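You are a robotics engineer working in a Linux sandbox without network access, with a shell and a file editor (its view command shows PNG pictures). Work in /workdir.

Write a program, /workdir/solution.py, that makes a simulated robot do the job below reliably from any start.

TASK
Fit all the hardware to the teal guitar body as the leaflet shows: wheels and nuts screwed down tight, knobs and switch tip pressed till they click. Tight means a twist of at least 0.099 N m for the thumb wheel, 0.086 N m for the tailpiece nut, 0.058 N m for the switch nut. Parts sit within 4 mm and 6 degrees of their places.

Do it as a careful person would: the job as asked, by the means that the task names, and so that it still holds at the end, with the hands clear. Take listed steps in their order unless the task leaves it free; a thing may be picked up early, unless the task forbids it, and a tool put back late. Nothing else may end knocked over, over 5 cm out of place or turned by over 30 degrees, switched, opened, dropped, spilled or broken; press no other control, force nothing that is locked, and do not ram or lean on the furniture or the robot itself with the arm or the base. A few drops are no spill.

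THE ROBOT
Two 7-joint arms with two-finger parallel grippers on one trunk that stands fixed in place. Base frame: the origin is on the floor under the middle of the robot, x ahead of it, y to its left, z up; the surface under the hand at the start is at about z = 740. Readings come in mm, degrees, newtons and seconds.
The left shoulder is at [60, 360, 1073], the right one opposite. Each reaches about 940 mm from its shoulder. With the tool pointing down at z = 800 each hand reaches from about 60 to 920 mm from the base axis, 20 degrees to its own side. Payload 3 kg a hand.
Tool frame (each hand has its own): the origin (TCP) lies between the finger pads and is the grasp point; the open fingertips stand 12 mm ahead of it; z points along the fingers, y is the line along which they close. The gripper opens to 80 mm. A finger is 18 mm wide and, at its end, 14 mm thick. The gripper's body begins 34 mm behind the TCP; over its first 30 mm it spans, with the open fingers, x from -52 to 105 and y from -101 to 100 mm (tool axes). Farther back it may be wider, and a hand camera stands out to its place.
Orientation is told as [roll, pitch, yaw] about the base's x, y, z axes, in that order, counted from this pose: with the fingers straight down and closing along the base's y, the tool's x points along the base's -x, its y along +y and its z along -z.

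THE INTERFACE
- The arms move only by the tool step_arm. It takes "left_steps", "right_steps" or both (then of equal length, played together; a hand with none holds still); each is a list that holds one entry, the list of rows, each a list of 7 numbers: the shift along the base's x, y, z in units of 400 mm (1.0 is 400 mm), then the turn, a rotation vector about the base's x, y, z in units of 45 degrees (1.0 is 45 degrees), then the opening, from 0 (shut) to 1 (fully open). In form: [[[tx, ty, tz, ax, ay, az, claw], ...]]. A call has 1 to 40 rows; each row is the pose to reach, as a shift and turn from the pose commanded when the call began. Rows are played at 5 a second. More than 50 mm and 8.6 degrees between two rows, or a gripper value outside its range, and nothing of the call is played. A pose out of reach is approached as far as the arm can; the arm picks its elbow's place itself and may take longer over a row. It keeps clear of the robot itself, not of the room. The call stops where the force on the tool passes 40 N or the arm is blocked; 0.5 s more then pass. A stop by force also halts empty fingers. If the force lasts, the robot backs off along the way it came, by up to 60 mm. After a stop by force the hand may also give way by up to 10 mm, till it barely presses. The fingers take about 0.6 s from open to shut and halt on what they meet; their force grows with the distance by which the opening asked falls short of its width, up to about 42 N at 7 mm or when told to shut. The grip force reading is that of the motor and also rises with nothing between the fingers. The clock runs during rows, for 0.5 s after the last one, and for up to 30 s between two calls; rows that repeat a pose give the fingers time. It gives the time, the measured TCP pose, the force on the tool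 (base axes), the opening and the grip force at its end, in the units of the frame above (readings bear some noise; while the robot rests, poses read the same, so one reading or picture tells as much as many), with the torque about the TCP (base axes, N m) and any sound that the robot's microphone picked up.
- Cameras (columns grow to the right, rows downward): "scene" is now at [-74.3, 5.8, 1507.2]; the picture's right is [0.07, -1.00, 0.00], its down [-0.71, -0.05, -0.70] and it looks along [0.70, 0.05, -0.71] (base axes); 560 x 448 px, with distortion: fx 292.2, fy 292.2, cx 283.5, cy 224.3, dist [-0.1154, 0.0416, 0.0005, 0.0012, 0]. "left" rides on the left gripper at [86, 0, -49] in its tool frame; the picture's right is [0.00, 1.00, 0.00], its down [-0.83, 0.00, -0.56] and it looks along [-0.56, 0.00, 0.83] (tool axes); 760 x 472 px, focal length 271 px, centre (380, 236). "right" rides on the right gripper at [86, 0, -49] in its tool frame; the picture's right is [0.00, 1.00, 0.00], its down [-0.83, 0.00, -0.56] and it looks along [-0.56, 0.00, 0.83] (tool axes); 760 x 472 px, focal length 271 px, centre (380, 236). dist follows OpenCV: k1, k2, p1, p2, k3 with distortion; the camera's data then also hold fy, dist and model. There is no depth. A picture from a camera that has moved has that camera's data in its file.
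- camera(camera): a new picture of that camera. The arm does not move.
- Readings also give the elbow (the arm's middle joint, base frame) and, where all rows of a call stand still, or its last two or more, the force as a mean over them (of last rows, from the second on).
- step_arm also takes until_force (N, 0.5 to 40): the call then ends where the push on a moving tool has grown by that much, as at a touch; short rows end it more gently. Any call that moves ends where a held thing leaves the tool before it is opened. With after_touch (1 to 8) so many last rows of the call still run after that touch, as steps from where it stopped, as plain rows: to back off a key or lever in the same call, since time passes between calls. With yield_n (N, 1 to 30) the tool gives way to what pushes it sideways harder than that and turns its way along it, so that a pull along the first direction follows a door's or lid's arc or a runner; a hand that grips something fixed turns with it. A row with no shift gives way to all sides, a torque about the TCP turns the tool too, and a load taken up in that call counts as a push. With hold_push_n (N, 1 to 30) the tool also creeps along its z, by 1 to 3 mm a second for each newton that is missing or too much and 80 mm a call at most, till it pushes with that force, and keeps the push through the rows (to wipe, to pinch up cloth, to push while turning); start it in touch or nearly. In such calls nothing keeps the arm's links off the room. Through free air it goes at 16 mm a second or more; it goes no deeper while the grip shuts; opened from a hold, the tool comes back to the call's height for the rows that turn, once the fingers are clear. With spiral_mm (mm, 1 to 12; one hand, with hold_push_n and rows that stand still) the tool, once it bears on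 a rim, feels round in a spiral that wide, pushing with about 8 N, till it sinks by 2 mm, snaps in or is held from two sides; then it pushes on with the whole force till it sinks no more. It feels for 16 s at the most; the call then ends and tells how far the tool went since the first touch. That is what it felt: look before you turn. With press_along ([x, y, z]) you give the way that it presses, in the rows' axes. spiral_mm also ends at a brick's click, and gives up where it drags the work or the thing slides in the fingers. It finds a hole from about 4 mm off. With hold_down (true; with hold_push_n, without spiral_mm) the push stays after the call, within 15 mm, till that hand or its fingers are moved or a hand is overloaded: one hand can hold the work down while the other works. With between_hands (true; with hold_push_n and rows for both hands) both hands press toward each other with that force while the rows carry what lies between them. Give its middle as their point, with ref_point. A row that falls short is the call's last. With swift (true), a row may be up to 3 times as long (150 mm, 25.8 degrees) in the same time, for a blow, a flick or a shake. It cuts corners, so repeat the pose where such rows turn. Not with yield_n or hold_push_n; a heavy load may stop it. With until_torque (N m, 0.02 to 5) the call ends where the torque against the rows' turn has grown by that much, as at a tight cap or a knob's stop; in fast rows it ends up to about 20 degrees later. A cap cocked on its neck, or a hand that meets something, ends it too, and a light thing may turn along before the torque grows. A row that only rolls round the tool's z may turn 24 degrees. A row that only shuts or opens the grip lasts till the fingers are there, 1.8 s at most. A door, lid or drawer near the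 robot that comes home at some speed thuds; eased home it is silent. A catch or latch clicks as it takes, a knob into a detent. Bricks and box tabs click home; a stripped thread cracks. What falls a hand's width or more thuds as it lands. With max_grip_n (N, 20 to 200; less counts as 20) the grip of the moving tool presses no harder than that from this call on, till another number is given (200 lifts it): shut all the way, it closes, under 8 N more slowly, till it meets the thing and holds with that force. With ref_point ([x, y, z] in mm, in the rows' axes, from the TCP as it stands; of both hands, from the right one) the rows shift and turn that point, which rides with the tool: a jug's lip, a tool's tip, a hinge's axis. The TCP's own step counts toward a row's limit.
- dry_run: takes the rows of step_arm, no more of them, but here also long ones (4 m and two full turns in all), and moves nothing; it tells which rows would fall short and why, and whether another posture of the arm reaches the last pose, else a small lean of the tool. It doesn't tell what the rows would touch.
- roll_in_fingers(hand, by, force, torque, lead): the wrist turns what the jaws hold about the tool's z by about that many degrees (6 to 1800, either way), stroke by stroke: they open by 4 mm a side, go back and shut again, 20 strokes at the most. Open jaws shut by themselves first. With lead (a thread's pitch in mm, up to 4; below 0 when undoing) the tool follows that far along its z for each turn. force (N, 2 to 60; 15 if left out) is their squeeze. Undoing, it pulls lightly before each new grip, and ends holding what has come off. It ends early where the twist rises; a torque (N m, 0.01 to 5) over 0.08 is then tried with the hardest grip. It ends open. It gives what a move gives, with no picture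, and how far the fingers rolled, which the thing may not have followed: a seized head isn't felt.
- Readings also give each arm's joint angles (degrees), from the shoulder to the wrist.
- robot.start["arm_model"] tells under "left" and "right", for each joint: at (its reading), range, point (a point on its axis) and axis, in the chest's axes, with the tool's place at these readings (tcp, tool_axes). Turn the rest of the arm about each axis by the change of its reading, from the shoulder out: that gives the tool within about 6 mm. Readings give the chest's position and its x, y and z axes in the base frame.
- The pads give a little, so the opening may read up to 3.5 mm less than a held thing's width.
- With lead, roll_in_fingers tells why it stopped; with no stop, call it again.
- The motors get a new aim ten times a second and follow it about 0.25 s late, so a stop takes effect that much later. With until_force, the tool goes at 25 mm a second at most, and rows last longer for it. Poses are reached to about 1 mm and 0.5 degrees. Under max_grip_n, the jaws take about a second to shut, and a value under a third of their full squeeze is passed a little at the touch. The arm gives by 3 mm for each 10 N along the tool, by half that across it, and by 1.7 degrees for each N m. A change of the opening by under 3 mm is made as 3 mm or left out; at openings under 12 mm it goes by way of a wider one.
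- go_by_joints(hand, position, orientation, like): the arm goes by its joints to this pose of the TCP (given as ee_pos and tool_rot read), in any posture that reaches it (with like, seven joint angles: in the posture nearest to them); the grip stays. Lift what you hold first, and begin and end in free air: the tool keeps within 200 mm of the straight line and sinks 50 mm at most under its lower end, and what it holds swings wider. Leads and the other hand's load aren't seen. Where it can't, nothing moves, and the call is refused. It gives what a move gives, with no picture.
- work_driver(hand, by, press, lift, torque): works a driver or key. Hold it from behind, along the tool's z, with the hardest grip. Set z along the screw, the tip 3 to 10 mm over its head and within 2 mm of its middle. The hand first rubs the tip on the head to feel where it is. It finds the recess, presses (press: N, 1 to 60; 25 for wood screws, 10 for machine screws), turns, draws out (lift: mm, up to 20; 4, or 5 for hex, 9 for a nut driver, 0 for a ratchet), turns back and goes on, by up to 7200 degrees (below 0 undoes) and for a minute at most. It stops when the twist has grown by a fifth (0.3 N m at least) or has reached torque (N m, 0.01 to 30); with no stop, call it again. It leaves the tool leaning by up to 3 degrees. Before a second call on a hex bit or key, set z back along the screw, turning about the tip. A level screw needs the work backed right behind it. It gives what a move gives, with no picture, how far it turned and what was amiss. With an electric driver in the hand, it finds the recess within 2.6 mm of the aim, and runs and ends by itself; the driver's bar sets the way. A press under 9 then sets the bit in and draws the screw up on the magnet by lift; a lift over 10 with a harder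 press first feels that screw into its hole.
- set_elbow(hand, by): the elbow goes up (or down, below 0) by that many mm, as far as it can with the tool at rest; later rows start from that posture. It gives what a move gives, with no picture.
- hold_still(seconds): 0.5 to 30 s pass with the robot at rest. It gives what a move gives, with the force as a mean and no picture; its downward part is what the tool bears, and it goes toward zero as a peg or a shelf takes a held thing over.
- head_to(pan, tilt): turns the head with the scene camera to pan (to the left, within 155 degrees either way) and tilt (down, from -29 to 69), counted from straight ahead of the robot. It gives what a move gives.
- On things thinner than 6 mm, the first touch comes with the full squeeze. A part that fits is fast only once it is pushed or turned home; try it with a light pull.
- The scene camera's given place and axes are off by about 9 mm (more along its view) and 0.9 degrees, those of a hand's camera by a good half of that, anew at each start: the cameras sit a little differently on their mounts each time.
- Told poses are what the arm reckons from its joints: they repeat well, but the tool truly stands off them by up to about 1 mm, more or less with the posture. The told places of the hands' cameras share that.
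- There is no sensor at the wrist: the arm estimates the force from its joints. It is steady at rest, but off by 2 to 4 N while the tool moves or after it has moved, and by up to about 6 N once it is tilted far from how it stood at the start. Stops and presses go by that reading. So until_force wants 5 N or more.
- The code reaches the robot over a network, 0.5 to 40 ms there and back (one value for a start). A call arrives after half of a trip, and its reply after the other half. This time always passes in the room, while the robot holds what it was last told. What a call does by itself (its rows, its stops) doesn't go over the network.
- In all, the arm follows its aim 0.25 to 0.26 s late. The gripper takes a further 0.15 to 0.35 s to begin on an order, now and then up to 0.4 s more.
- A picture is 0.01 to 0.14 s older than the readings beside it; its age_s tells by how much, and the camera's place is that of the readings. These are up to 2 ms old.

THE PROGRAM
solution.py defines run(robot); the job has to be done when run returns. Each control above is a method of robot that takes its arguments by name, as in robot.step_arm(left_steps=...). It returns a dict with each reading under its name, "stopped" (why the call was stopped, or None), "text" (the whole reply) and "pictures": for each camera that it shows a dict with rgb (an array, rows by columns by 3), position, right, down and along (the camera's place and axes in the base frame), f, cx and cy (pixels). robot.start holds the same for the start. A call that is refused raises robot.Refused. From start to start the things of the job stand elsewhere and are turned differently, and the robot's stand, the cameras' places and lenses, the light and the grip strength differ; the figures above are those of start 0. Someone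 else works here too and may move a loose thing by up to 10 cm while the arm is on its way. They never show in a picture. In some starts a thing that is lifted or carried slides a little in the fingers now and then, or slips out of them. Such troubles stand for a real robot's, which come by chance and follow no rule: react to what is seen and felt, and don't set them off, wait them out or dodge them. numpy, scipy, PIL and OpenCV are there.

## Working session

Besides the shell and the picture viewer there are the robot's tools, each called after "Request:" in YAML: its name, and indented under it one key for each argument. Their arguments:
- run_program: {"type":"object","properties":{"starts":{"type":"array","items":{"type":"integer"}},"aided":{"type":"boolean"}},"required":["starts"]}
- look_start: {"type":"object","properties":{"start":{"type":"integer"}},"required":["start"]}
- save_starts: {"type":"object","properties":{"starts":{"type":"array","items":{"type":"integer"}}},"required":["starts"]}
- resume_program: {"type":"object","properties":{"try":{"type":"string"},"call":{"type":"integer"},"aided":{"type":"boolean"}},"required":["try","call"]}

Start 0 reads:
t: 0.0
left_ee_pos: [615.1, 289.5, 1084.5]
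left_tool_rot: [0.0, 0.1, 0.1]
left_ft_force: [0.0, 0.0, 0.0]
left_ft_torque: [0.0, 0.0, 0.0]
left_finger_gap: 80.0
left_finger_force: 0.1
left_joint angles: [3.9, 1.5, 3.4, 114.6, -0.1, 64.0, 7.4]
left_elbow: [150.0, 349.1, 1387.0]
right_ee_pos: [500.7, -283.6, 1044.1]
right_tool_rot: [0.0, -0.1, 0.0]
right_ft_force: [0.0, 0.0, 0.0]
right_ft_torque: [0.0, 0.0, 0.0]
right_finger_gap: 80.0
right_finger_force: 0.0
right_joint angles: [5.4, -15.5, 4.2, 139.8, 1.4, 55.6, 8.7]
right_elbow: [53.9, -354.1, 1399.1]
chest position: [-0.0, -0.0, 1073.1]
chest axes: [[1.0, 0.0004, 0.0], [-0.0004, 1.0, 0.0], [0.0, 0.0, 1.0]]
head pan, tilt: [3.7, 45.5]
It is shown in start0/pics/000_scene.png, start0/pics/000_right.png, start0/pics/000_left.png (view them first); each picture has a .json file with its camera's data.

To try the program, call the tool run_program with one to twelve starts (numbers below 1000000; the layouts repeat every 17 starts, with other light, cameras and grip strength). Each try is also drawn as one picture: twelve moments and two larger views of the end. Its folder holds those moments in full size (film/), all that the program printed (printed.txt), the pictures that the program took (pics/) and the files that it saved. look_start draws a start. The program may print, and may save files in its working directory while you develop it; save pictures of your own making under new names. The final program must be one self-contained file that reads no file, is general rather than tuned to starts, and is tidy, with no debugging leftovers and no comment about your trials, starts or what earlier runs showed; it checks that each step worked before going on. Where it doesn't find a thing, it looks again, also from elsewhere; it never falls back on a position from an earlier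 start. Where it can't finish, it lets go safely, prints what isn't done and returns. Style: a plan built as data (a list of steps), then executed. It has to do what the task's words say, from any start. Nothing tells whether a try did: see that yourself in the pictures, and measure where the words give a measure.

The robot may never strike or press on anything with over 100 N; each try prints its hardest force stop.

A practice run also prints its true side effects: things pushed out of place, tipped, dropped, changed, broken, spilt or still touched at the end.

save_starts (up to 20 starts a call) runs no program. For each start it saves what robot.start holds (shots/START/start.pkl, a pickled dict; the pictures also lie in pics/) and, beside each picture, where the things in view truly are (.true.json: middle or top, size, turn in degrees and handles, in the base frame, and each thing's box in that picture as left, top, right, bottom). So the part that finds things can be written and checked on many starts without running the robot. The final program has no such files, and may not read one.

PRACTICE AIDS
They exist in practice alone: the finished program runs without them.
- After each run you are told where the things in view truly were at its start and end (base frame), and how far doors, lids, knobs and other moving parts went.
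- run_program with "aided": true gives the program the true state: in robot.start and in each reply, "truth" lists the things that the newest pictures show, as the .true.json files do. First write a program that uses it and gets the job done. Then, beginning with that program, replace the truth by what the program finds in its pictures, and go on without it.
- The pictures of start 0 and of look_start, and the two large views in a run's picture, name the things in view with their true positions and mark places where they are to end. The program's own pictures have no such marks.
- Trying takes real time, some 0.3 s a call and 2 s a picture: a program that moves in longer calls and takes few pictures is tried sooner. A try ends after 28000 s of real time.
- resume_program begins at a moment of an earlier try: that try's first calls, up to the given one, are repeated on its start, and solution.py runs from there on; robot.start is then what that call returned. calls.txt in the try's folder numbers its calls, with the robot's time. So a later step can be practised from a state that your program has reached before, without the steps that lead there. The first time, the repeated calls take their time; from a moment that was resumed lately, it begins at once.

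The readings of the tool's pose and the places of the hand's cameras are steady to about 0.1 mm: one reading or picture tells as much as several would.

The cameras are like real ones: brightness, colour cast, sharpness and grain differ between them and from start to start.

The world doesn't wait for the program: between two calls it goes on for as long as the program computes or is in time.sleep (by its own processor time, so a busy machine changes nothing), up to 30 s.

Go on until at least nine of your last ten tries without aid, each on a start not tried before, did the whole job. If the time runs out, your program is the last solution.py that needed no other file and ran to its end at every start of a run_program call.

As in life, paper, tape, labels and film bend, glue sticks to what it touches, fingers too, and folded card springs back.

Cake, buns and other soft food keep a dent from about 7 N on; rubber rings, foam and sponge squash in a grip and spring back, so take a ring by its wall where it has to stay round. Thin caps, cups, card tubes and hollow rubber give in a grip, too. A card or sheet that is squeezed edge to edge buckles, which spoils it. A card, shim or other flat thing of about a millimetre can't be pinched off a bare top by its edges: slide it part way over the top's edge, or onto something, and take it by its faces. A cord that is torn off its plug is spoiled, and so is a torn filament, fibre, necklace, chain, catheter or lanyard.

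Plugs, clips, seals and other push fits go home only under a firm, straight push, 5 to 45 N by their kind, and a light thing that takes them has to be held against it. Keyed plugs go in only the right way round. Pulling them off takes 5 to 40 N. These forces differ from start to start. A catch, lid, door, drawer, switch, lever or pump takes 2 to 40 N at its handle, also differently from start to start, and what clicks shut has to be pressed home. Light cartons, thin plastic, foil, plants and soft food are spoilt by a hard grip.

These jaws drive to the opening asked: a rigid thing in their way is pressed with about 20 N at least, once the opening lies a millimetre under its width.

```bash
cd /workdir; ls -laR . | head -60; cat start0/pics/*.json | head -150; nproc; free -g
```

```text
.:
total 16
drwxr-xr-x  4 agent agent 4096 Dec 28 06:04 .
drwxr-xr-x 22 root  root  4096 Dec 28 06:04 ..
drwxr-xr-x  2 agent agent 4096 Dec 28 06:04 pics
drwxr-xr-x  3 agent agent 4096 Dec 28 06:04 start0

./pics:
total 8
drwxr-xr-x 2 agent agent 4096 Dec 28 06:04 .
drwxr-xr-x 4 agent agent 4096 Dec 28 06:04 ..

./start0:
total 12
drwxr-xr-x 3 agent agent 4096 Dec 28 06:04 .
drwxr-xr-x 4 agent agent 4096 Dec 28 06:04 ..
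drwxr-xr-x 2 agent agent 4096 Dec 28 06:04 pics

./start0/pics:
total 1288
drwxr-xr-x 2 agent agent   4096 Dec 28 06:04 .
drwxr-xr-x 3 agent agent   4096 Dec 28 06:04 ..
-rw-r--r-- 1 agent agent    188 Jan  1  1970 000_left.json
-rw-r--r-- 1 agent agent 446644 Jan  1  1970 000_left.png
-rw-r--r-- 1 agent agent    195 Jan  1  1970 000_right.json
-rw-r--r-- 1 agent agent 462161 Jan  1  1970 000_right.png
-rw-r--r-- 1 agent agent    272 Jan  1  1970 000_scene.json
-rw-r--r-- 1 agent agent 384749 Jan  1  1970 000_scene.png
{"position": [528.8, 288.7, 1133.3], "right": [-0.0013, 1.0, 0.002], "down": [0.8276, 0.0, 0.5612], "along": [0.5612, 0.0024, -0.8276], "f": 270.6, "cx": 380.0, "cy": 236.0, "age_s": 0.02}{"position": [413.8, -283.8, 1092.6], "right": [-0.0001, 1.0, 0.0027], "down": [0.8259, -0.0015, 0.5639], "along": [0.5639, 0.0022, -0.8259], "f": 270.6, "cx": 380.0, "cy": 236.0, "age_s": 0.048}{"position": [-74.3, 5.8, 1507.2], "right": [0.0652, -0.9979, 0.0], "down": [-0.7119, -0.0465, -0.7007], "along": [0.6993, 0.0457, -0.7134], "f": 292.2, "cx": 283.5, "cy": 224.3, "fy": 292.2, "dist": [-0.1154, 0.0416, 0.0005, 0.0012, 0], "model": "radial", "age_s": 0.025}2
               total        used        free      shared  buff/cache   available
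Mem:               3           0           3           0           0           3
Swap:              0           0           0
```

View /workdir/start0/pics/000_scene.png

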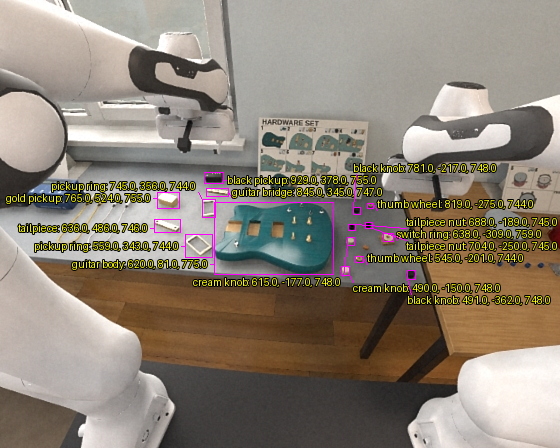

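View /workdir/start0/pics/000_right.png

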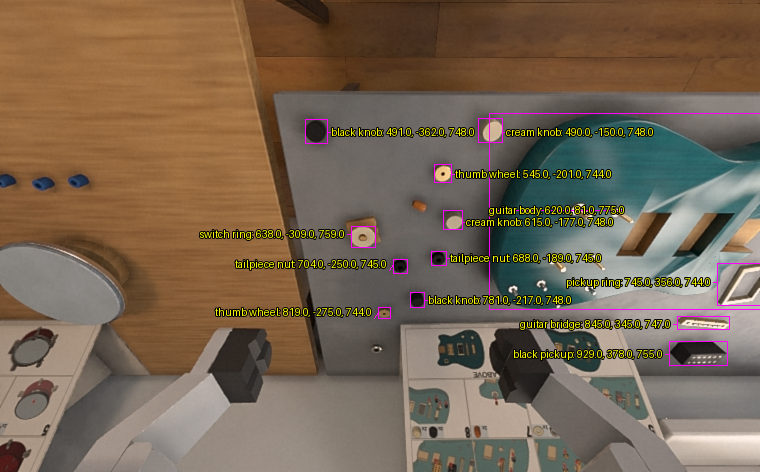

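View /workdir/start0/pics/000_left.png

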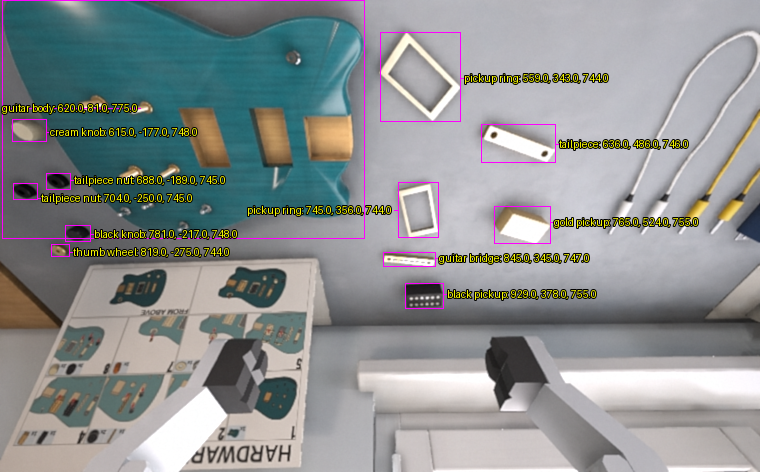

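Request:
save_starts:
  starts: [0,1,2,3,4,5,6,7,8,9,10,11,12,13,14,15,16]

```text
shots/0: start.pkl, pics/000_scene.true.json, pics/000_right.true.json, pics/000_left.true.json
shots/1: start.pkl, pics/000_scene.true.json, pics/000_right.true.json, pics/000_left.true.json
shots/2: start.pkl, pics/000_scene.true.json, pics/000_right.true.json, pics/000_left.true.json
shots/3: start.pkl, pics/000_scene.true.json, pics/000_right.true.json, pics/000_left.true.json
shots/4: start.pkl, pics/000_scene.true.json, pics/000_right.true.json, pics/000_left.true.json
shots/5: start.pkl, pics/000_scene.true.json, pics/000_right.true.json, pics/000_left.true.json
shots/6: start.pkl, pics/000_scene.true.json, pics/000_right.true.json, pics/000_left.true.json
shots/7: start.pkl, pics/000_scene.true.json, pics/000_right.true.json, pics/000_left.true.json
shots/8: start.pkl, pics/000_scene.true.json, pics/000_right.true.json, pics/000_left.true.json
shots/9: start.pkl, pics/000_scene.true.json, pics/000_right.true.json, pics/000_left.true.json
shots/10: start.pkl, pics/000_scene.true.json, pics/000_right.true.json, pics/000_left.true.json
shots/11: start.pkl, pics/000_scene.true.json, pics/000_right.true.json, pics/000_left.true.json
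shots/12: start.pkl, pics/000_scene.true.json, pics/000_right.true.json, pics/000_left.true.json
shots/13: start.pkl, pics/000_scene.true.json, pics/000_right.true.json, pics/000_left.true.json
shots/14: start.pkl, pics/000_scene.true.json, pics/000_right.true.json, pics/000_left.true.json
shots/15: start.pkl, pics/000_scene.true.json, pics/000_right.true.json, pics/000_left.true.json
shots/16: start.pkl, pics/000_scene.true.json, pics/000_right.true.json, pics/000_left.true.json
```

Request:
look_start:
  start: 1

```text
t: 0.0
left_ee_pos: [631.5, 197.7, 1029.1]
left_tool_rot: [0.0, 0.0, 0.0]
left_ft_force: [0.0, 0.0, 0.0]
left_ft_torque: [0.0, 0.0, 0.0]
left_finger_gap: 79.9
left_finger_force: 0.0
left_joint angles: [10.9, 10.2, 5.2, 111.9, -1.1, 58.0, 16.6]
left_elbow: [192.9, 327.0, 1370.0]
right_ee_pos: [500.5, -214.9, 1056.6]
right_tool_rot: [0.0, 0.0, 0.0]
right_ft_force: [0.0, 0.0, 0.0]
right_ft_torque: [0.0, 0.0, 0.0]
right_finger_gap: 79.9
right_finger_force: 0.1
right_joint angles: [11.4, -13.4, 6.6, 135.6, 1.8, 57.8, 16.8]
right_elbow: [63.9, -349.1, 1399.0]
chest position: [-0.1, -0.2, 1072.8]
chest axes: [[1.0, 0.0, 0.0], [0.0, 1.0, 0.0], [0.0, 0.0, 1.0]]
head pan, tilt: [4.7, 46.9]
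pictures: runs/002_start1/pics/000_scene.png, runs/002_start1/pics/000_right.png, runs/002_start1/pics/000_left.png
```

```bash
cd /workdir; ls shots/0 shots/0/pics; for c in scene right left; do cat shots/0/pics/000_$c.true.json; echo; echo; done; python3 -c "
import pickle
s=pickle.load(open('shots/0/start.pkl','rb'))
for k,v in s.items():
    if k=='pictures':
        for c,p in v.items(): print(c,{a:(b if a!='rgb' else b.shape) for a,b in p.items()})
    else: print(k,v)
"; python3 -V; pip list 2>/dev/null
```

```text
shots/0:
pics
start.pkl

shots/0/pics:
000_left.json
000_left.png
000_left.true.json
000_right.json
000_right.png
000_right.true.json
000_scene.json
000_scene.png
000_scene.true.json
{"time_s": 0.0, "things": [{"name": "guitar body", "centre": [620.0, 81.0, 775.0], "size": [387.0, 299.0, 70.0], "yaw": 90.0, "tilt": 0, "foot_top_z": [740.0, 810.0], "box": [214, 202, 333, 274]}, {"name": "gold pickup", "centre": [765.0, 524.0, 755.0], "size": [38.0, 70.0, 30.0], "yaw": -18.0, "tilt": 0, "foot_top_z": [740.0, 770.0], "box": [157, 192, 179, 208]}, {"name": "pickup ring", "centre": [745.0, 356.0, 744.0], "size": [50.0, 90.0, 8.0], "yaw": 104.0, "tilt": 0, "foot_top_z": [740.0, 748.0], "box": [202, 199, 215, 217]}, {"name": "black pickup", "centre": [929.0, 378.0, 755.0], "size": [38.0, 70.0, 30.0], "yaw": 4.0, "tilt": 0, "foot_top_z": [740.0, 770.0], "box": [204, 172, 223, 183]}, {"name": "pickup ring", "centre": [559.0, 343.0, 744.0], "size": [50.0, 90.0, 8.0], "yaw": 142.0, "tilt": 0, "foot_top_z": [740.0, 748.0], "box": [185, 234, 212, 257]}, {"name": "guitar bridge", "centre": [845.0, 345.0, 747.0], "size": [14.0, 92.0, 14.0], "yaw": -7.0, "tilt": 0, "foot_top_z": [740.0, 754.0], "box": [206, 188, 228, 196]}, {"name": "tailpiece", "centre": [636.0, 486.0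, 746.0], "size": [18.0, 104.0, 12.0], "yaw": 162.0, "tilt": 0, "foot_top_z": [740.0, 752.0], "box": [154, 219, 180, 232]}, {"name": "switch ring", "centre": [638.0, -309.0, 759.0], "size": [36.0, 36.0, 2.0], "yaw": -78.0, "tilt": 0, "foot_top_z": [758.0, 760.0], "box": [383, 233, 393, 241]}, {"name": "thumb wheel", "centre": [545.0, -201.0, 744.0], "size": [22.0, 22.0, 8.0], "yaw": 77.0, "tilt": 0, "foot_top_z": [740.0, 748.0], "box": [355, 256, 363, 262]}, {"name": "tailpiece nut", "centre": [688.0, -189.0, 745.0], "size": [22.0, 22.0, 11.0], "yaw": -15.0, "tilt": 0, "foot_top_z": [740.0, 751.0], "box": [348, 224, 355, 230]}, {"name": "thumb wheel", "centre": [819.0, -275.0, 744.0], "size": [22.0, 22.0, 8.0], "yaw": 132.0, "tilt": 0, "foot_top_z": [740.0, 748.0], "box": [367, 203, 373, 208]}, {"name": "tailpiece nut", "centre": [704.0, -250.0, 745.0], "size": [22.0, 22.0, 11.0], "yaw": 51.0, "tilt": 0, "foot_top_z": [740.0, 751.0], "box": [365, 222, 372, 228]}, {"name": "cream knob", "centre": [615.0, -177.0, 748.0], "size": [25.0, 25.0, 16.0], "yaw": 106.0, "tilt": 0, "foot_top_z": [740.0, 756.0], "box": [347, 237, 354, 245]}, {"name": "cream knob", "centre": [490.0, -150.0, 748.0], "size": [25.0, 25.0, 16.0], "yaw": -121.0, "tilt": 0, "foot_top_z": [740.0, 756.0], "box": [341, 266, 349, 275]}, {"name": "black knob", "centre": [491.0, -362.0, 748.0], "size": [25.0, 25.0, 16.0], "yaw": 21.0, "tilt": 0, "foot_top_z": [740.0, 756.0], "box": [407, 270, 415, 279]}, {"name": "black knob", "centre": [781.0, -217.0, 748.0], "size": [25.0, 25.0, 16.0], "yaw": 64.0, "tilt": 0, "foot_top_z": [740.0, 756.0], "box": [353, 207, 360, 214]}]}

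{"time_s": 0.0, "things": [{"name": "guitar body", "centre": [620.0, 81.0, 775.0], "size": [387.0, 299.0, 70.0], "yaw": 90.0, "tilt": 0, "foot_top_z": [740.0, 810.0], "box": [489, 113, 760, 309]}, {"name": "gold pickup", "centre": [765.0, 524.0, 755.0], "size": [38.0, 70.0, 30.0], "yaw": -18.0, "tilt": 0, "foot_top_z": [740.0, 770.0]}, {"name": "pickup ring", "centre": [745.0, 356.0, 744.0], "size": [50.0, 90.0, 8.0], "yaw": 104.0, "tilt": 0, "foot_top_z": [740.0, 748.0], "box": [717, 263, 760, 305]}, {"name": "black pickup", "centre": [929.0, 378.0, 755.0], "size": [38.0, 70.0, 30.0], "yaw": 4.0, "tilt": 0, "foot_top_z": [740.0, 770.0], "box": [669, 341, 727, 365]}, {"name": "pickup ring", "centre": [559.0, 343.0, 744.0], "size": [50.0, 90.0, 8.0], "yaw": 142.0, "tilt": 0, "foot_top_z": [740.0, 748.0]}, {"name": "guitar bridge", "centre": [845.0, 345.0, 747.0], "size": [14.0, 92.0, 14.0], "yaw": -7.0, "tilt": 0, "foot_top_z": [740.0, 754.0], "box": [677, 316, 729, 329]}, {"name": "tailpiece", "centre": [636.0, 486.0, 746.0], "size": [18.0, 104.0, 12.0], "yaw": 162.0, "tilt": 0, "foot_top_z": [740.0, 752.0]}, {"name": "switch ring", "centre": [638.0, -309.0, 759.0], "size": [36.0, 36.0, 2.0], "yaw": -78.0, "tilt": 0, "foot_top_z": [758.0, 760.0], "box": [351, 226, 375, 247]}, {"name": "thumb wheel", "centre": [545.0, -201.0, 744.0], "size": [22.0, 22.0, 8.0], "yaw": 77.0, "tilt": 0, "foot_top_z": [740.0, 748.0], "box": [434, 164, 451, 182]}, {"name": "tailpiece nut", "centre": [688.0, -189.0, 745.0], "size": [22.0, 22.0, 11.0], "yaw": -15.0, "tilt": 0, "foot_top_z": [740.0, 751.0], "box": [431, 251, 446, 265]}, {"name": "thumb wheel", "centre": [819.0, -275.0, 744.0], "size": [22.0, 22.0, 8.0], "yaw": 132.0, "tilt": 0, "foot_top_z": [740.0, 748.0], "box": [378, 307, 390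, 318]}, {"name": "tailpiece nut", "centre": [704.0, -250.0, 745.0], "size": [22.0, 22.0, 11.0], "yaw": 51.0, "tilt": 0, "foot_top_z": [740.0, 751.0], "box": [393, 259, 407, 273]}, {"name": "cream knob", "centre": [615.0, -177.0, 748.0], "size": [25.0, 25.0, 16.0], "yaw": 106.0, "tilt": 0, "foot_top_z": [740.0, 756.0], "box": [443, 210, 462, 229]}, {"name": "cream knob", "centre": [490.0, -150.0, 748.0], "size": [25.0, 25.0, 16.0], "yaw": -121.0, "tilt": 0, "foot_top_z": [740.0, 756.0], "box": [478, 118, 502, 142]}, {"name": "black knob", "centre": [491.0, -362.0, 748.0], "size": [25.0, 25.0, 16.0], "yaw": 21.0, "tilt": 0, "foot_top_z": [740.0, 756.0], "box": [305, 119, 327, 143]}, {"name": "black knob", "centre": [781.0, -217.0, 748.0], "size": [25.0, 25.0, 16.0], "yaw": 64.0, "tilt": 0, "foot_top_z": [740.0, 756.0], "box": [410, 292, 424, 307]}]}

{"time_s": 0.0, "things": [{"name": "guitar body", "centre": [620.0, 81.0, 775.0], "size": [387.0, 299.0, 70.0], "yaw": 90.0, "tilt": 0, "foot_top_z": [740.0, 810.0], "box": [2, 0, 364, 238]}, {"name": "gold pickup", "centre": [765.0, 524.0, 755.0], "size": [38.0, 70.0, 30.0], "yaw": -18.0, "tilt": 0, "foot_top_z": [740.0, 770.0], "box": [494, 206, 550, 243]}, {"name": "pickup ring", "centre": [745.0, 356.0, 744.0], "size": [50.0, 90.0, 8.0], "yaw": 104.0, "tilt": 0, "foot_top_z": [740.0, 748.0], "box": [398, 182, 438, 237]}, {"name": "black pickup", "centre": [929.0, 378.0, 755.0], "size": [38.0, 70.0, 30.0], "yaw": 4.0, "tilt": 0, "foot_top_z": [740.0, 770.0], "box": [405, 283, 443, 308]}, {"name": "pickup ring", "centre": [559.0, 343.0, 744.0], "size": [50.0, 90.0, 8.0], "yaw": 142.0, "tilt": 0, "foot_top_z": [740.0, 748.0], "box": [380, 32, 460, 121]}, {"name": "guitar bridge", "centre": [845.0, 345.0, 747.0], "size": [14.0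, 92.0, 14.0], "yaw": -7.0, "tilt": 0, "foot_top_z": [740.0, 754.0], "box": [383, 252, 435, 266]}, {"name": "tailpiece", "centre": [636.0, 486.0, 746.0], "size": [18.0, 104.0, 12.0], "yaw": 162.0, "tilt": 0, "foot_top_z": [740.0, 752.0], "box": [481, 124, 555, 162]}, {"name": "switch ring", "centre": [638.0, -309.0, 759.0], "size": [36.0, 36.0, 2.0], "yaw": -78.0, "tilt": 0, "foot_top_z": [758.0, 760.0]}, {"name": "thumb wheel", "centre": [545.0, -201.0, 744.0], "size": [22.0, 22.0, 8.0], "yaw": 77.0, "tilt": 0, "foot_top_z": [740.0, 748.0]}, {"name": "tailpiece nut", "centre": [688.0, -189.0, 745.0], "size": [22.0, 22.0, 11.0], "yaw": -15.0, "tilt": 0, "foot_top_z": [740.0, 751.0], "box": [46, 173, 70, 189]}, {"name": "thumb wheel", "centre": [819.0, -275.0, 744.0], "size": [22.0, 22.0, 8.0], "yaw": 132.0, "tilt": 0, "foot_top_z": [740.0, 748.0], "box": [51, 244, 69, 256]}, {"name": "tailpiece nut", "centre": [704.0, -250.0, 745.0], "size": [22.0, 22.0, 11.0], "yaw": 51.0, "tilt": 0, "foot_top_z": [740.0, 751.0], "box": [13, 183, 37, 199]}, {"name": "cream knob", "centre": [615.0, -177.0, 748.0], "size": [25.0, 25.0, 16.0], "yaw": 106.0, "tilt": 0, "foot_top_z": [740.0, 756.0], "box": [12, 119, 46, 141]}, {"name": "cream knob", "centre": [490.0, -150.0, 748.0], "size": [25.0, 25.0, 16.0], "yaw": -121.0, "tilt": 0, "foot_top_z": [740.0, 756.0]}, {"name": "black knob", "centre": [491.0, -362.0, 748.0], "size": [25.0, 25.0, 16.0], "yaw": 21.0, "tilt": 0, "foot_top_z": [740.0, 756.0]}, {"name": "black knob", "centre": [781.0, -217.0, 748.0], "size": [25.0, 25.0, 16.0], "yaw": 64.0, "tilt": 0, "foot_top_z": [740.0, 756.0], "box": [65, 225, 90, 241]}]}

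stopped None
text t: 0.0
left_ee_pos: [615.1, 289.5, 1084.5]
left_tool_rot: [0.0, 0.1, 0.1]
left_ft_force: [0.0, 0.0, 0.0]
left_ft_torque: [0.0, 0.0, 0.0]
left_finger_gap: 80.0
left_finger_force: 0.1
left_joint angles: [3.9, 1.5, 3.4, 114.6, -0.1, 64.0, 7.4]
left_elbow: [150.0, 349.1, 1387.0]
right_ee_pos: [500.7, -283.6, 1044.1]
right_tool_rot: [0.0, -0.1, 0.0]
right_ft_force: [0.0, 0.0, 0.0]
right_ft_torque: [0.0, 0.0, 0.0]
right_finger_gap: 80.0
right_finger_force: 0.0
right_joint angles: [5.4, -15.5, 4.2, 139.8, 1.4, 55.6, 8.7]
right_elbow: [53.9, -354.1, 1399.1]
chest position: [-0.0, -0.0, 1073.1]
chest axes: [[1.0, 0.0004, 0.0], [-0.0004, 1.0, 0.0], [0.0, 0.0, 1.0]]
head pan, tilt: [3.7, 45.5]
t 0.0
left_ee_pos [615.1, 289.5, 1084.5]
left_tool_rot [0.0, 0.1, 0.1]
left_ft_force [0.0, 0.0, 0.0]
left_ft_torque [0.0, 0.0, 0.0]
left_finger_gap 80.0
left_finger_force 0.1
left_joint angles [3.9, 1.5, 3.4, 114.6, -0.1, 64.0, 7.4]
left_elbow [150.0, 349.1, 1387.0]
right_ee_pos [500.7, -283.6, 1044.1]
right_tool_rot [0.0, -0.1, 0.0]
right_ft_force [0.0, 0.0, 0.0]
right_ft_torque [0.0, 0.0, 0.0]
right_finger_gap 80.0
right_finger_force 0.0
right_joint angles [5.4, -15.5, 4.2, 139.8, 1.4, 55.6, 8.7]
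right_elbow [53.9, -354.1, 1399.1]
chest position [-0.0, -0.0, 1073.1]
chest axes [[1.0, 0.0004, 0.0], [-0.0004, 1.0, 0.0], [0.0, 0.0, 1.0]]
head pan, tilt [3.7, 45.5]
scene {'position': array([ -74.3,    5.8, 1507.2]), 'right': array([ 0.0652, -0.9979,  0.    ]), 'down': array([-0.7119, -0.0465, -0.7007]), 'along': array([ 0.6993,  0.0457, -0.7134]), 'f': 292.2, 'cx': 283.5, 'cy': 224.3, 'fy': 292.2, 'dist': array([-0.1154,  0.0416,  0.0005,  0.0012,  0.    ]), 'model': 'radial', 'age_s': 0.025, 'rgb': (448, 560, 3)}
right {'position': array([ 413.8, -283.8, 1092.6]), 'right': array([-1.0e-04,  1.0e+00,  2.7e-03]), 'down': array([ 0.8259, -0.0015,  0.5639]), 'along': array([ 0.5639,  0.0022, -0.8259]), 'f': 270.6, 'cx': 380.0, 'cy': 236.0, 'age_s': 0.048, 'rgb': (472, 760, 3)}
left {'position': array([ 528.8,  288.7, 1133.3]), 'right': array([-0.0013,  1.    ,  0.002 ]), 'down': array([0.8276, 0.    , 0.5612]), 'along': array([ 0.5612,  0.0024, -0.8276]), 'f': 270.6, 'cx': 380.0, 'cy': 236.0, 'age_s': 0.02, 'rgb': (472, 760, 3)}
arm_model {'left': {'at': [3.87, 1.52, 3.42, 114.6, -0.11, 63.97, 7.41], 'range': [[-164.0, 164.0], [-99.0, 99.0], [-164.0, 164.0], [6.0, 174.0], [-164.0, 164.0], [-33.0, 179.0], [-209.0, 119.0]], 'point': [[60.0, 360.0, 0.0], [60.0, 360.0, 0.0], [68.3, 359.4, 315.9], [150.2, 349.0, 313.7], [528.2, 300.5, 218.8], [528.2, 300.5, 218.8], [615.3, 289.3, 111.6]], 'axis': [[0.0, 0.0, -1.0], [0.0675, 0.9977, 0.0], [-0.0264, 0.0018, -0.9997], [0.1269, 0.9919, -0.0016], [-0.8906, 0.1146, 0.4402], [0.1277, 0.9918, 0.0002], [0.0014, -0.0004, 1.0]], 'slides': [False, False, False, False, False, False, False], 'tcp': [615.1, 289.3, 11.6], 'tool_axes': [[-1.0, -0.0013, 0.0014], [-0.0013, 1.0, 0.0004], [-0.0014, 0.0004, -1.0]]}, 'right': {'at': [5.41, -15.54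, 4.25, 139.81, 1.41, 55.61, 8.71], 'range': [[-164.0, 164.0], [-99.0, 99.0], [-164.0, 164.0], [6.0, 174.0], [-164.0, 164.0], [-33.0, 179.0], [-209.0, 119.0]], 'point': [[60.0, -360.0, 0.0], [60.0, -360.0, 0.0], [-24.3, -368.0, 304.5], [54.1, -354.4, 326.5], [413.2, -297.2, 178.2], [413.2, -297.2, 178.2], [500.4, -283.8, 71.3]], 'axis': [[0.0, 0.0, 1.0], [-0.0944, 0.9955, 0.0], [-0.2667, -0.0253, 0.9635], [-0.1652, 0.9861, -0.0198], [0.8165, 0.1254, -0.5636], [-0.1515, 0.9885, 0.0005], [0.0013, 0.0007, -1.0]], 'slides': [False, False, False, False, False, False, False], 'tcp': [500.5, -283.8, -28.7], 'tool_axes': [[-1.0, -0.0001, -0.0013], [-0.0001, 1.0, 0.0007], [0.0013, 0.0007, -1.0]]}}
Python 3.13.15
```

View /workdir/runs/002_start1/pics/000_scene.png

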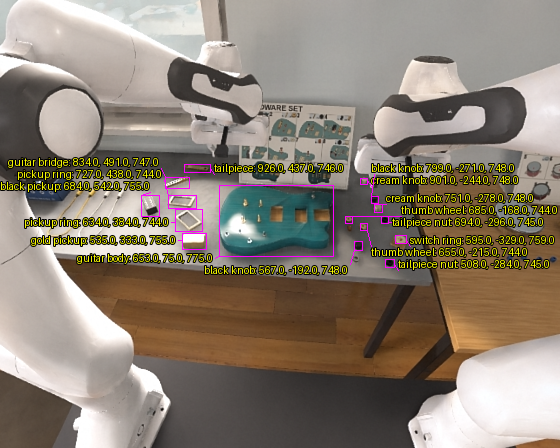

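```bash
cd /workdir; mkdir -p v; cat > sheet.py <<'E'
import pickle, numpy as np, cv2, json
from PIL import Image
for cam in ['scene','left','right']:
    ims=[]
    for i in range(17):
        s=pickle.load(open(f'shots/{i}/start.pkl','rb'))
        im=s['pictures'][cam]['rgb'].copy()
        if cam=='scene': im=cv2.resize(im[90:330,100:480],None,fx=1.3,fy=1.3,interpolation=cv2.INTER_CUBIC)
        else: im=cv2.resize(im,None,fx=0.65,fy=0.65,interpolation=cv2.INTER_AREA)
        cv2.putText(im,str(i),(5,20),0,0.7,(255,0,0),2)
        ims.append(im)
    while len(ims)%3: ims.append(ims[0]*0)
    rows=[np.hstack(ims[i:i+3]) for i in range(0,len(ims),3)]
    Image.fromarray(np.vstack(rows[:3])).save(f'v/{cam}_a.png')
    Image.fromarray(np.vstack(rows[3:])).save(f'v/{cam}_b.png')
for i in range(17):
    t=json.load(open(f'shots/{i}/pics/000_scene.true.json'))['things']
    print(i, '; '.join(f"{x['name']} {[int(v) for v in x['centre']]} {int(x['yaw'])}" for x in t))
E
python3 sheet.py; python3 -c "import scipy,cv2,numpy;print(scipy.__version__,cv2.__version__,numpy.__version__)"; python3 -c "import matplotlib" ; python3 -c "import sklearn"; python3 -c "import torch"; which gcc g++
```

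```text
0 guitar body [620, 81, 775] 90; gold pickup [765, 524, 755] -18; pickup ring [745, 356, 744] 104; black pickup [929, 378, 755] 4; pickup ring [559, 343, 744] 142; guitar bridge [845, 345, 747] -7; tailpiece [636, 486, 746] 162; switch ring [638, -309, 759] -78; thumb wheel [545, -201, 744] 77; tailpiece nut [688, -189, 745] -15; thumb wheel [819, -275, 744] 132; tailpiece nut [704, -250, 745] 51; cream knob [615, -177, 748] 106; cream knob [490, -150, 748] -121; black knob [491, -362, 748] 21; black knob [781, -217, 748] 64
1 guitar body [653, 75, 775] -87; gold pickup [535, 333, 755] -172; pickup ring [634, 384, 744] 140; black pickup [684, 542, 755] -55; pickup ring [727, 438, 744] -4; guitar bridge [834, 491, 747] -142; tailpiece [926, 437, 746] -7; switch ring [595, -329, 759] -119; thumb wheel [655, -215, 744] -124; tailpiece nut [694, -296, 745] 150; thumb wheel [685, -168, 744] -98; tailpiece nut [508, -284, 745] 171; cream knob [751, -278, 748] -29; cream knob [901, -244, 748] -82; black knob [799, -271, 748] 4; black knob [567, -192, 748] 171
2 guitar body [459, -15, 775] -90; gold pickup [410, 268, 755] 178; pickup ring [497, 422, 744] -26; black pickup [352, 410, 755] 42; pickup ring [635, 397, 744] -161; guitar bridge [739, 208, 747] -18; tailpiece [589, 280, 746] 129; switch ring [383, -282, 759] -66; thumb wheel [279, -95, 744] -26; tailpiece nut [519, -340, 745] -180; thumb wheel [577, -327, 744] 6; tailpiece nut [389, -339, 745] -11; cream knob [447, -462, 748] 131; cream knob [450, -273, 748] -87; black knob [470, -337, 748] 56; black knob [456, -391, 748] -22
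3 guitar body [497, -20, 775] -91; gold pickup [421, 232, 755] -155; pickup ring [523, 453, 744] -2; black pickup [343, 373, 755] 61; pickup ring [470, 352, 744] -74; guitar bridge [687, 244, 747] -68; tailpiece [671, 340, 746] 52; switch ring [430, -417, 759] -81; thumb wheel [725, -464, 744] 95; tailpiece nut [559, -434, 745] -154; thumb wheel [352, -336, 744] -75; tailpiece nut [603, -379, 745] -18; cream knob [416, -268, 748] -99; cream knob [362, -401, 748] -24; black knob [525, -297, 748] 83; black knob [712, -347, 748] -19
4 guitar body [495, 6, 775] -84; gold pickup [557, 365, 755] 154; pickup ring [385, 276, 744] 93; black pickup [405, 350, 755] -92; pickup ring [434, 481, 744] -106; guitar bridge [773, 388, 747] 43; tailpiece [782, 163, 746] 107; switch ring [405, -399, 759] -79; thumb wheel [494, -247, 744] -55; tailpiece nut [382, -281, 745] -139; thumb wheel [539, -422, 744] 138; tailpiece nut [447, -285, 745] 139; cream knob [476, -377, 748] -112; cream knob [618, -384, 748] 16; black knob [555, -327, 748] 90; black knob [615, -254, 748] 81
5 guitar body [462, -63, 775] -88; gold pickup [326, 305, 755] -27; pickup ring [580, 403, 744] -11; black pickup [415, 202, 755] -1; pickup ring [464, 321, 744] 92; guitar bridge [679, 197, 747] 144; tailpiece [602, 222, 746] 1; switch ring [359, -366, 759] -112; thumb wheel [279, -168, 744] -179; tailpiece nut [498, -309, 745] -37; thumb wheel [505, -401, 744] -144; tailpiece nut [456, -372, 745] 156; cream knob [295, -384, 748] -135; cream knob [711, -509, 748] 102; black knob [624, -503, 748] 160; black knob [397, -300, 748] -57
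6 guitar body [478, -62, 775] -91; gold pickup [395, 270, 755] 12; pickup ring [454, 359, 744] 90; black pickup [322, 393, 755] -76; pickup ring [638, 287, 744] 142; guitar bridge [521, 233, 747] 127; tailpiece [753, 271, 746] -108; switch ring [376, -453, 759] -73; thumb wheel [477, -303, 744] 18; tailpiece nut [338, -311, 745] 111; thumb wheel [328, -513, 744] 4; tailpiece nut [268, -101, 745] 128; cream knob [286, -203, 748] 92; cream knob [452, -416, 748] -104; black knob [345, -368, 748] -64; black knob [673, -420, 748] -40
7 guitar body [565, -18, 775] -90; gold pickup [427, 273, 755] 110; pickup ring [707, 370, 744] 87; black pickup [573, 395, 755] 4; pickup ring [435, 429, 744] 99; guitar bridge [592, 238, 747] 48; tailpiece [769, 274, 746] 158; switch ring [569, -323, 759] -99; thumb wheel [456, -364, 744] 19; tailpiece nut [628, -292, 745] -121; thumb wheel [387, -422, 744] -19; tailpiece nut [466, -246, 745] 122; cream knob [505, -410, 748] -173; cream knob [480, -471, 748] -114; black knob [412, -268, 748] -20; black knob [642, -450, 748] 74
8 guitar body [439, -26, 775] -92; gold pickup [748, 284, 755] 106; pickup ring [710, 172, 744] -54; black pickup [319, 340, 755] -170; pickup ring [388, 230, 744] -81; guitar bridge [502, 226, 747] -86; tailpiece [593, 247, 746] -179; switch ring [382, -470, 759] -88; thumb wheel [344, -278, 744] -70; tailpiece nut [639, -408, 745] -68; thumb wheel [584, -473, 744] -122; tailpiece nut [368, -371, 745] -164; cream knob [447, -460, 748] -141; cream knob [649, -477, 748] 84; black knob [560, -290, 748] -83; black knob [507, -480, 748] -174
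9 guitar body [551, 7, 775] -85; gold pickup [463, 392, 755] 29; pickup ring [617, 263, 744] -91; black pickup [420, 251, 755] 89; pickup ring [599, 440, 744] 42; guitar bridge [769, 415, 747] -38; tailpiece [700, 396, 746] -4; switch ring [625, -338, 759] -108; thumb wheel [540, -352, 744] 126; tailpiece nut [698, -441, 745] 137; thumb wheel [476, -305, 744] -42; tailpiece nut [465, -415, 745] -147; cream knob [458, -357, 748] 69; cream knob [481, -234, 748] 175; black knob [647, -405, 748] 170; black knob [559, -287, 748] 101
10 guitar body [559, -17, 775] -90; gold pickup [442, 300, 755] 116; pickup ring [681, 258, 744] -102; black pickup [569, 252, 755] 81; pickup ring [619, 444, 744] -10; guitar bridge [799, 171, 747] 119; tailpiece [778, 273, 746] 175; switch ring [541, -279, 759] -65; thumb wheel [430, -407, 744] 168; tailpiece nut [648, -286, 745] 156; thumb wheel [380, -32, 744] 85; tailpiece nut [814, -365, 745] -23; cream knob [534, -440, 748] -17; cream knob [620, -390, 748] -164; black knob [672, -451, 748] -101; black knob [413, -265, 748] 59
11 guitar body [665, 82, 775] -90; gold pickup [604, 338, 755] -75; pickup ring [734, 351, 744] 80; black pickup [609, 508, 755] 159; pickup ring [523, 456, 744] 164; guitar bridge [679, 420, 747] 87; tailpiece [818, 442, 746] -124; switch ring [611, -304, 759] -104; thumb wheel [637, -364, 744] 18; tailpiece nut [594, -238, 745] -152; thumb wheel [675, -232, 744] 18; tailpiece nut [647, -148, 745] -125; cream knob [728, -154, 748] 60; cream knob [541, -259, 748] 38; black knob [569, -150, 748] -179; black knob [491, -301, 748] 111
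12 guitar body [574, -3, 775] -93; gold pickup [474, 449, 755] -87; pickup ring [717, 394, 744] -29; black pickup [451, 375, 755] -85; pickup ring [574, 305, 744] -16; guitar bridge [828, 236, 747] -37; tailpiece [841, 322, 746] 91; switch ring [579, -373, 759] -78; thumb wheel [382, -25, 744] -138; tailpiece nut [634, -364, 745] 91; thumb wheel [400, -266, 744] 121; tailpiece nut [556, -284, 745] 114; cream knob [473, -384, 748] 35; cream knob [747, -411, 748] 12; black knob [520, -424, 748] 3; black knob [450, -244, 748] -156
13 guitar body [449, -69, 775] -88; gold pickup [383, 362, 755] -105; pickup ring [425, 195, 744] 152; black pickup [384, 286, 755] -92; pickup ring [316, 197, 744] 168; guitar bridge [631, 331, 747] -160; tailpiece [521, 296, 746] 152; switch ring [352, -345, 759] -68; thumb wheel [534, -296, 744] -68; tailpiece nut [332, -433, 745] -110; thumb wheel [362, -493, 744] 71; tailpiece nut [527, -359, 745] 160; cream knob [552, -425, 748] -93; cream knob [293, -368, 748] 103; black knob [452, -340, 748] 9; black knob [710, -459, 748] -45
14 guitar body [515, -68, 775] -90; gold pickup [425, 224, 755] 115; pickup ring [502, 417, 744] -169; black pickup [589, 218, 755] -168; pickup ring [602, 397, 744] -110; guitar bridge [695, 171, 747] 90; tailpiece [722, 250, 746] -174; switch ring [481, -431, 759] -95; thumb wheel [583, -357, 744] -25; tailpiece nut [342, -454, 745] -133; thumb wheel [449, -335, 744] 145; tailpiece nut [319, -117, 745] 77; cream knob [524, -368, 748] -162; cream knob [392, -457, 748] 146; black knob [349, -504, 748] 100; black knob [334, -231, 748] 22
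15 guitar body [618, -65, 775] -91; gold pickup [509, 216, 755] -67; pickup ring [494, 390, 744] -165; black pickup [676, 199, 755] 2; pickup ring [693, 354, 744] 32; guitar bridge [821, 108, 747] 173; tailpiece [861, 315, 746] 133; switch ring [508, -451, 759] -82; thumb wheel [642, -479, 744] -84; tailpiece nut [662, -354, 745] -130; thumb wheel [564, -370, 744] -48; tailpiece nut [588, -531, 745] -107; cream knob [468, -525, 748] 93; cream knob [581, -429, 748] 113; black knob [599, -296, 748] 166; black knob [482, -349, 748] 92
16 guitar body [516, -89, 775] -90; gold pickup [484, 166, 755] -96; pickup ring [596, 213, 744] -29; black pickup [445, 356, 755] 54; pickup ring [589, 425, 744] 82; guitar bridge [770, 138, 747] 154; tailpiece [352, 256, 746] 139; switch ring [497, -472, 759] -73; thumb wheel [360, -373, 744] 103; tailpiece nut [617, -505, 745] -80; thumb wheel [614, -335, 744] 166; tailpiece nut [308, -297, 745] -119; cream knob [333, -138, 748] 143; cream knob [317, -228, 748] 169; black knob [562, -475, 748] -69; black knob [723, -418, 748] -56
1.16.1 4.12.0 2.3.5Traceback (most recent call last):
  File "<string>", line 1, in <module>
    import matplotlib
ModuleNotFoundError: No module named 'matplotlib'
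Traceback (most recent call last):
  File "<string>", line 1, in <module>
    import sklearn
ModuleNotFoundError: No module named 'sklearn'
Traceback (most recent call last):
  File "<string>", line 1, in <module>
    import torch
ModuleNotFoundError: No module named 'torch'
which: no gcc in (/usr/local/sbin:/usr/local/bin:/usr/sbin:/usr/bin:/sbin:/bin)
which: no g++ in (/usr/local/sbin:/usr/local/bin:/usr/sbin:/usr/bin:/sbin:/bin)
```

View /workdir/v/scene_a.png

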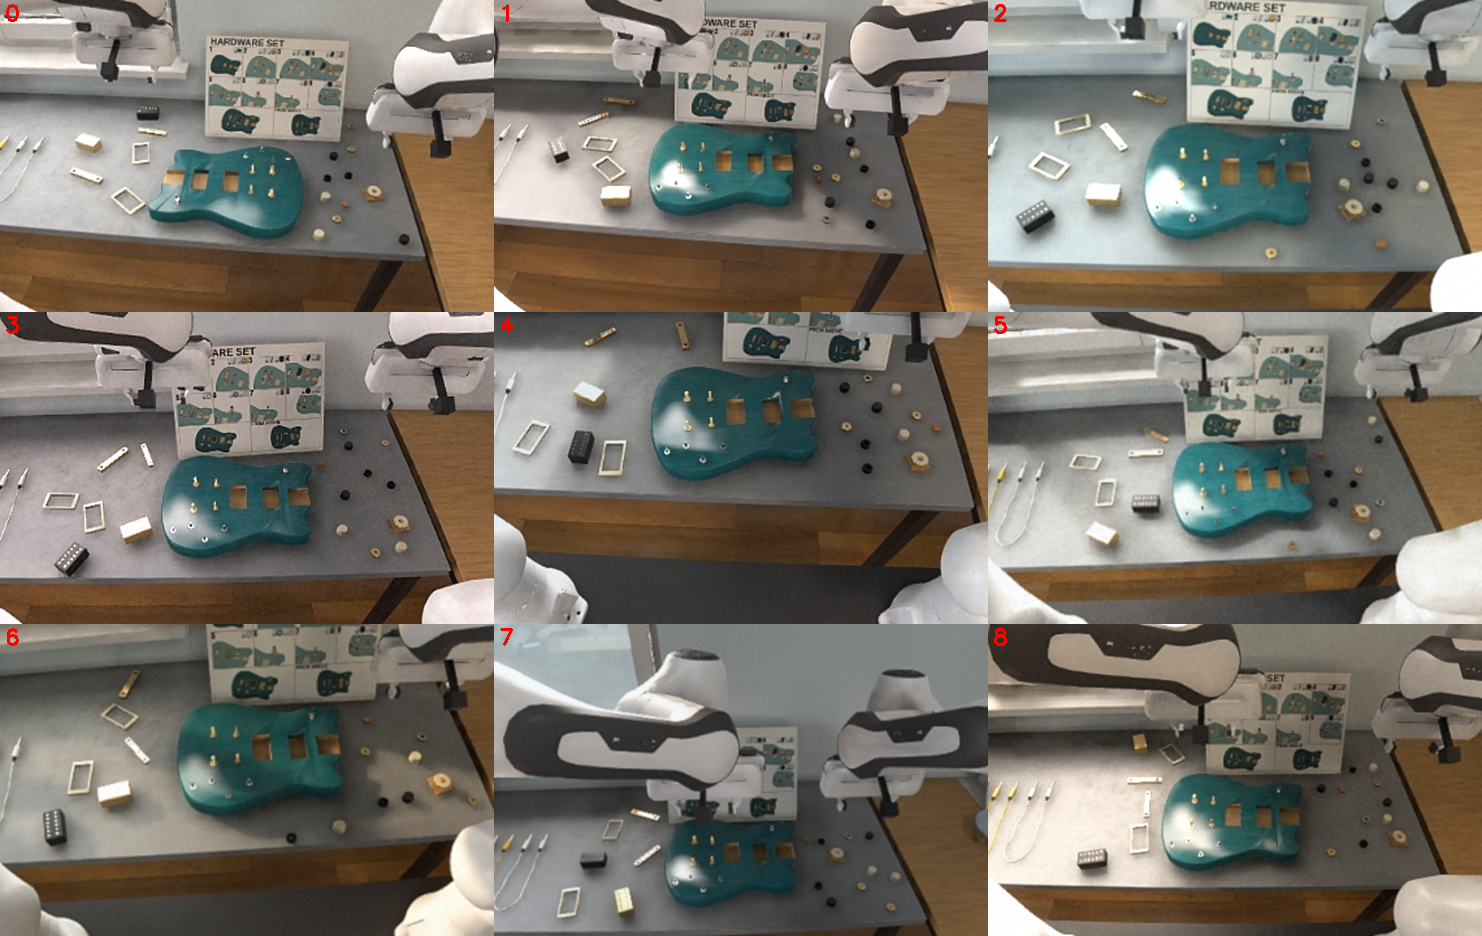

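View /workdir/v/scene_b.png

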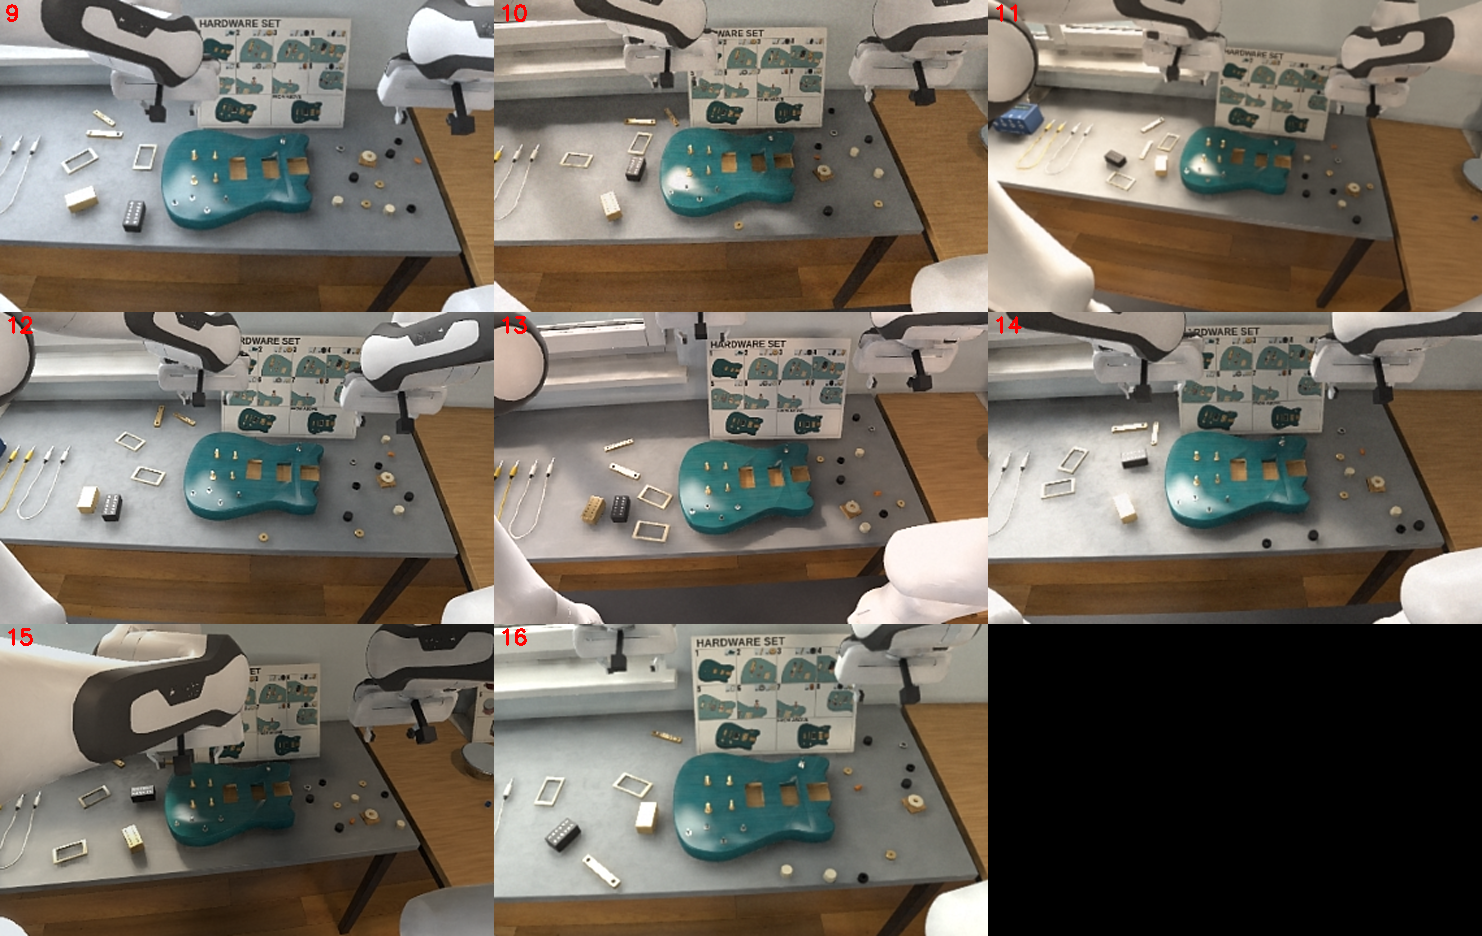

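```bash
cd /workdir; cat > lib0.py <<'E'
import numpy as np, cv2, pickle, time
from scipy.spatial.transform import Rotation as Rot
R0=np.diag([-1.,1.,-1.])
def rot_of(rpy): return Rot.from_euler('xyz',rpy,degrees=True).as_matrix()@R0
def rpy_of(R): return Rot.from_matrix(R@R0).as_euler('xyz',degrees=True)
class Arm:
    def __init__(s,robot,name):
        s.robot=robot; s.name=name; s.read(robot.start); s.p=s.mp.copy(); s.R=s.mR.copy(); s.g=1.0
    def read(s,r):
        s.r=r; n=s.name
        s.mp=np.array(r[n+'_ee_pos'],float); s.mR=rot_of(r[n+'_tool_rot']); s.gap=r[n+'_finger_gap']; s.f=np.array(r[n+'_ft_force']); s.tq=np.array(r[n+'_ft_torque'])
    def move(s,p=None,R=None,g=None,step=45,ang=8,hold=0,**kw):
        p=s.p if p is None else np.array(p,float); R=s.R if R is None else R; g=s.g if g is None else g
        while True:
            d=p-s.p; w=Rot.from_matrix(R@s.R.T).as_rotvec(degrees=True)
            n=max(1,int(np.ceil(max(np.linalg.norm(d)/step,np.linalg.norm(w)/ang))))
            m=min(n,40-hold)
            rows=[list(d*(i/n)/400)+list(w*(i/n)/45)+[g] for i in range(1,m+1)]
            if m==n: rows+= [rows[-1]]*hold
            r=s.robot.step_arm(**{s.name+'_steps':[[[float(x) for x in row] for row in rows]]},**kw)
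            s.read(r); s.g=g
            if r['stopped']:
                s.p=s.mp.copy(); s.R=s.mR.copy(); return r
            s.p=s.p+d*m/n; s.R=Rot.from_rotvec(w*m/n,degrees=True).as_matrix()@s.R
            if m==n: return r
    def pic(s,name=None):
        r=s.robot.camera(camera=s.name); s.read(r); pc=r['pictures'][s.name]
        if name: pickle.dump(r,open(name+'.pkl','wb'))
        return pc
E
cat > ex1.py <<'E'
def run(robot):
    L=Arm(robot,'left'); Rr=Arm(robot,'right')
    T=robot.start['truth']; print(T)
    T=T['things'] if isinstance(T,dict) else T
    g=[t for t in T if t['name']=='guitar body'][0]['centre']
    gx,gy=g[:2]
    r=L.move([450,400,1100]); print(r['text']); print(r.keys(), r['pictures'].keys())
    r=Rr.move([gx+20,gy-80,1000],rot_of([0,-35,0])); print(r['text'])
    Rr.pic('leaf0'); r=robot.camera(camera='scene'); print(r['text'], r.keys())
    for k,(dy,z,dx) in enumerate([(-140,980,130),(0,980,130),(0,900,100),(-140,900,100)]):
        r=Rr.move([gx+dx,gy+dy,z],rot_of([0,-35,0])); print(r['stopped'],Rr.mp)
        Rr.pic(f'leaf{k+1}')
E
cat lib0.py ex1.py > solution.py
python3 - <<'E'
import pickle,numpy as np,cv2
s=pickle.load(open('shots/2/start.pkl','rb'))
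p=s['pictures']['scene']
from PIL import Image
Image.fromarray(cv2.resize(p['rgb'],None,fx=2.5,fy=2.5,interpolation=cv2.INTER_CUBIC)).save('v/a.png')
print({k:v for k,v in p.items() if k!='rgb'})
E
```

```text
{'position': array([-8.2500e+01,  1.0000e-01,  1.4956e+03]), 'right': array([ 0.0025, -1.    ,  0.    ]), 'down': array([-0.8014, -0.002 , -0.5982]), 'along': array([ 0.5982,  0.0015, -0.8014]), 'f': 308.1, 'cx': 283.5, 'cy': 224.3, 'fy': 308.2, 'dist': array([-0.1154,  0.0416,  0.0005,  0.0012,  0.    ]), 'model': 'radial', 'age_s': 0.018}
```

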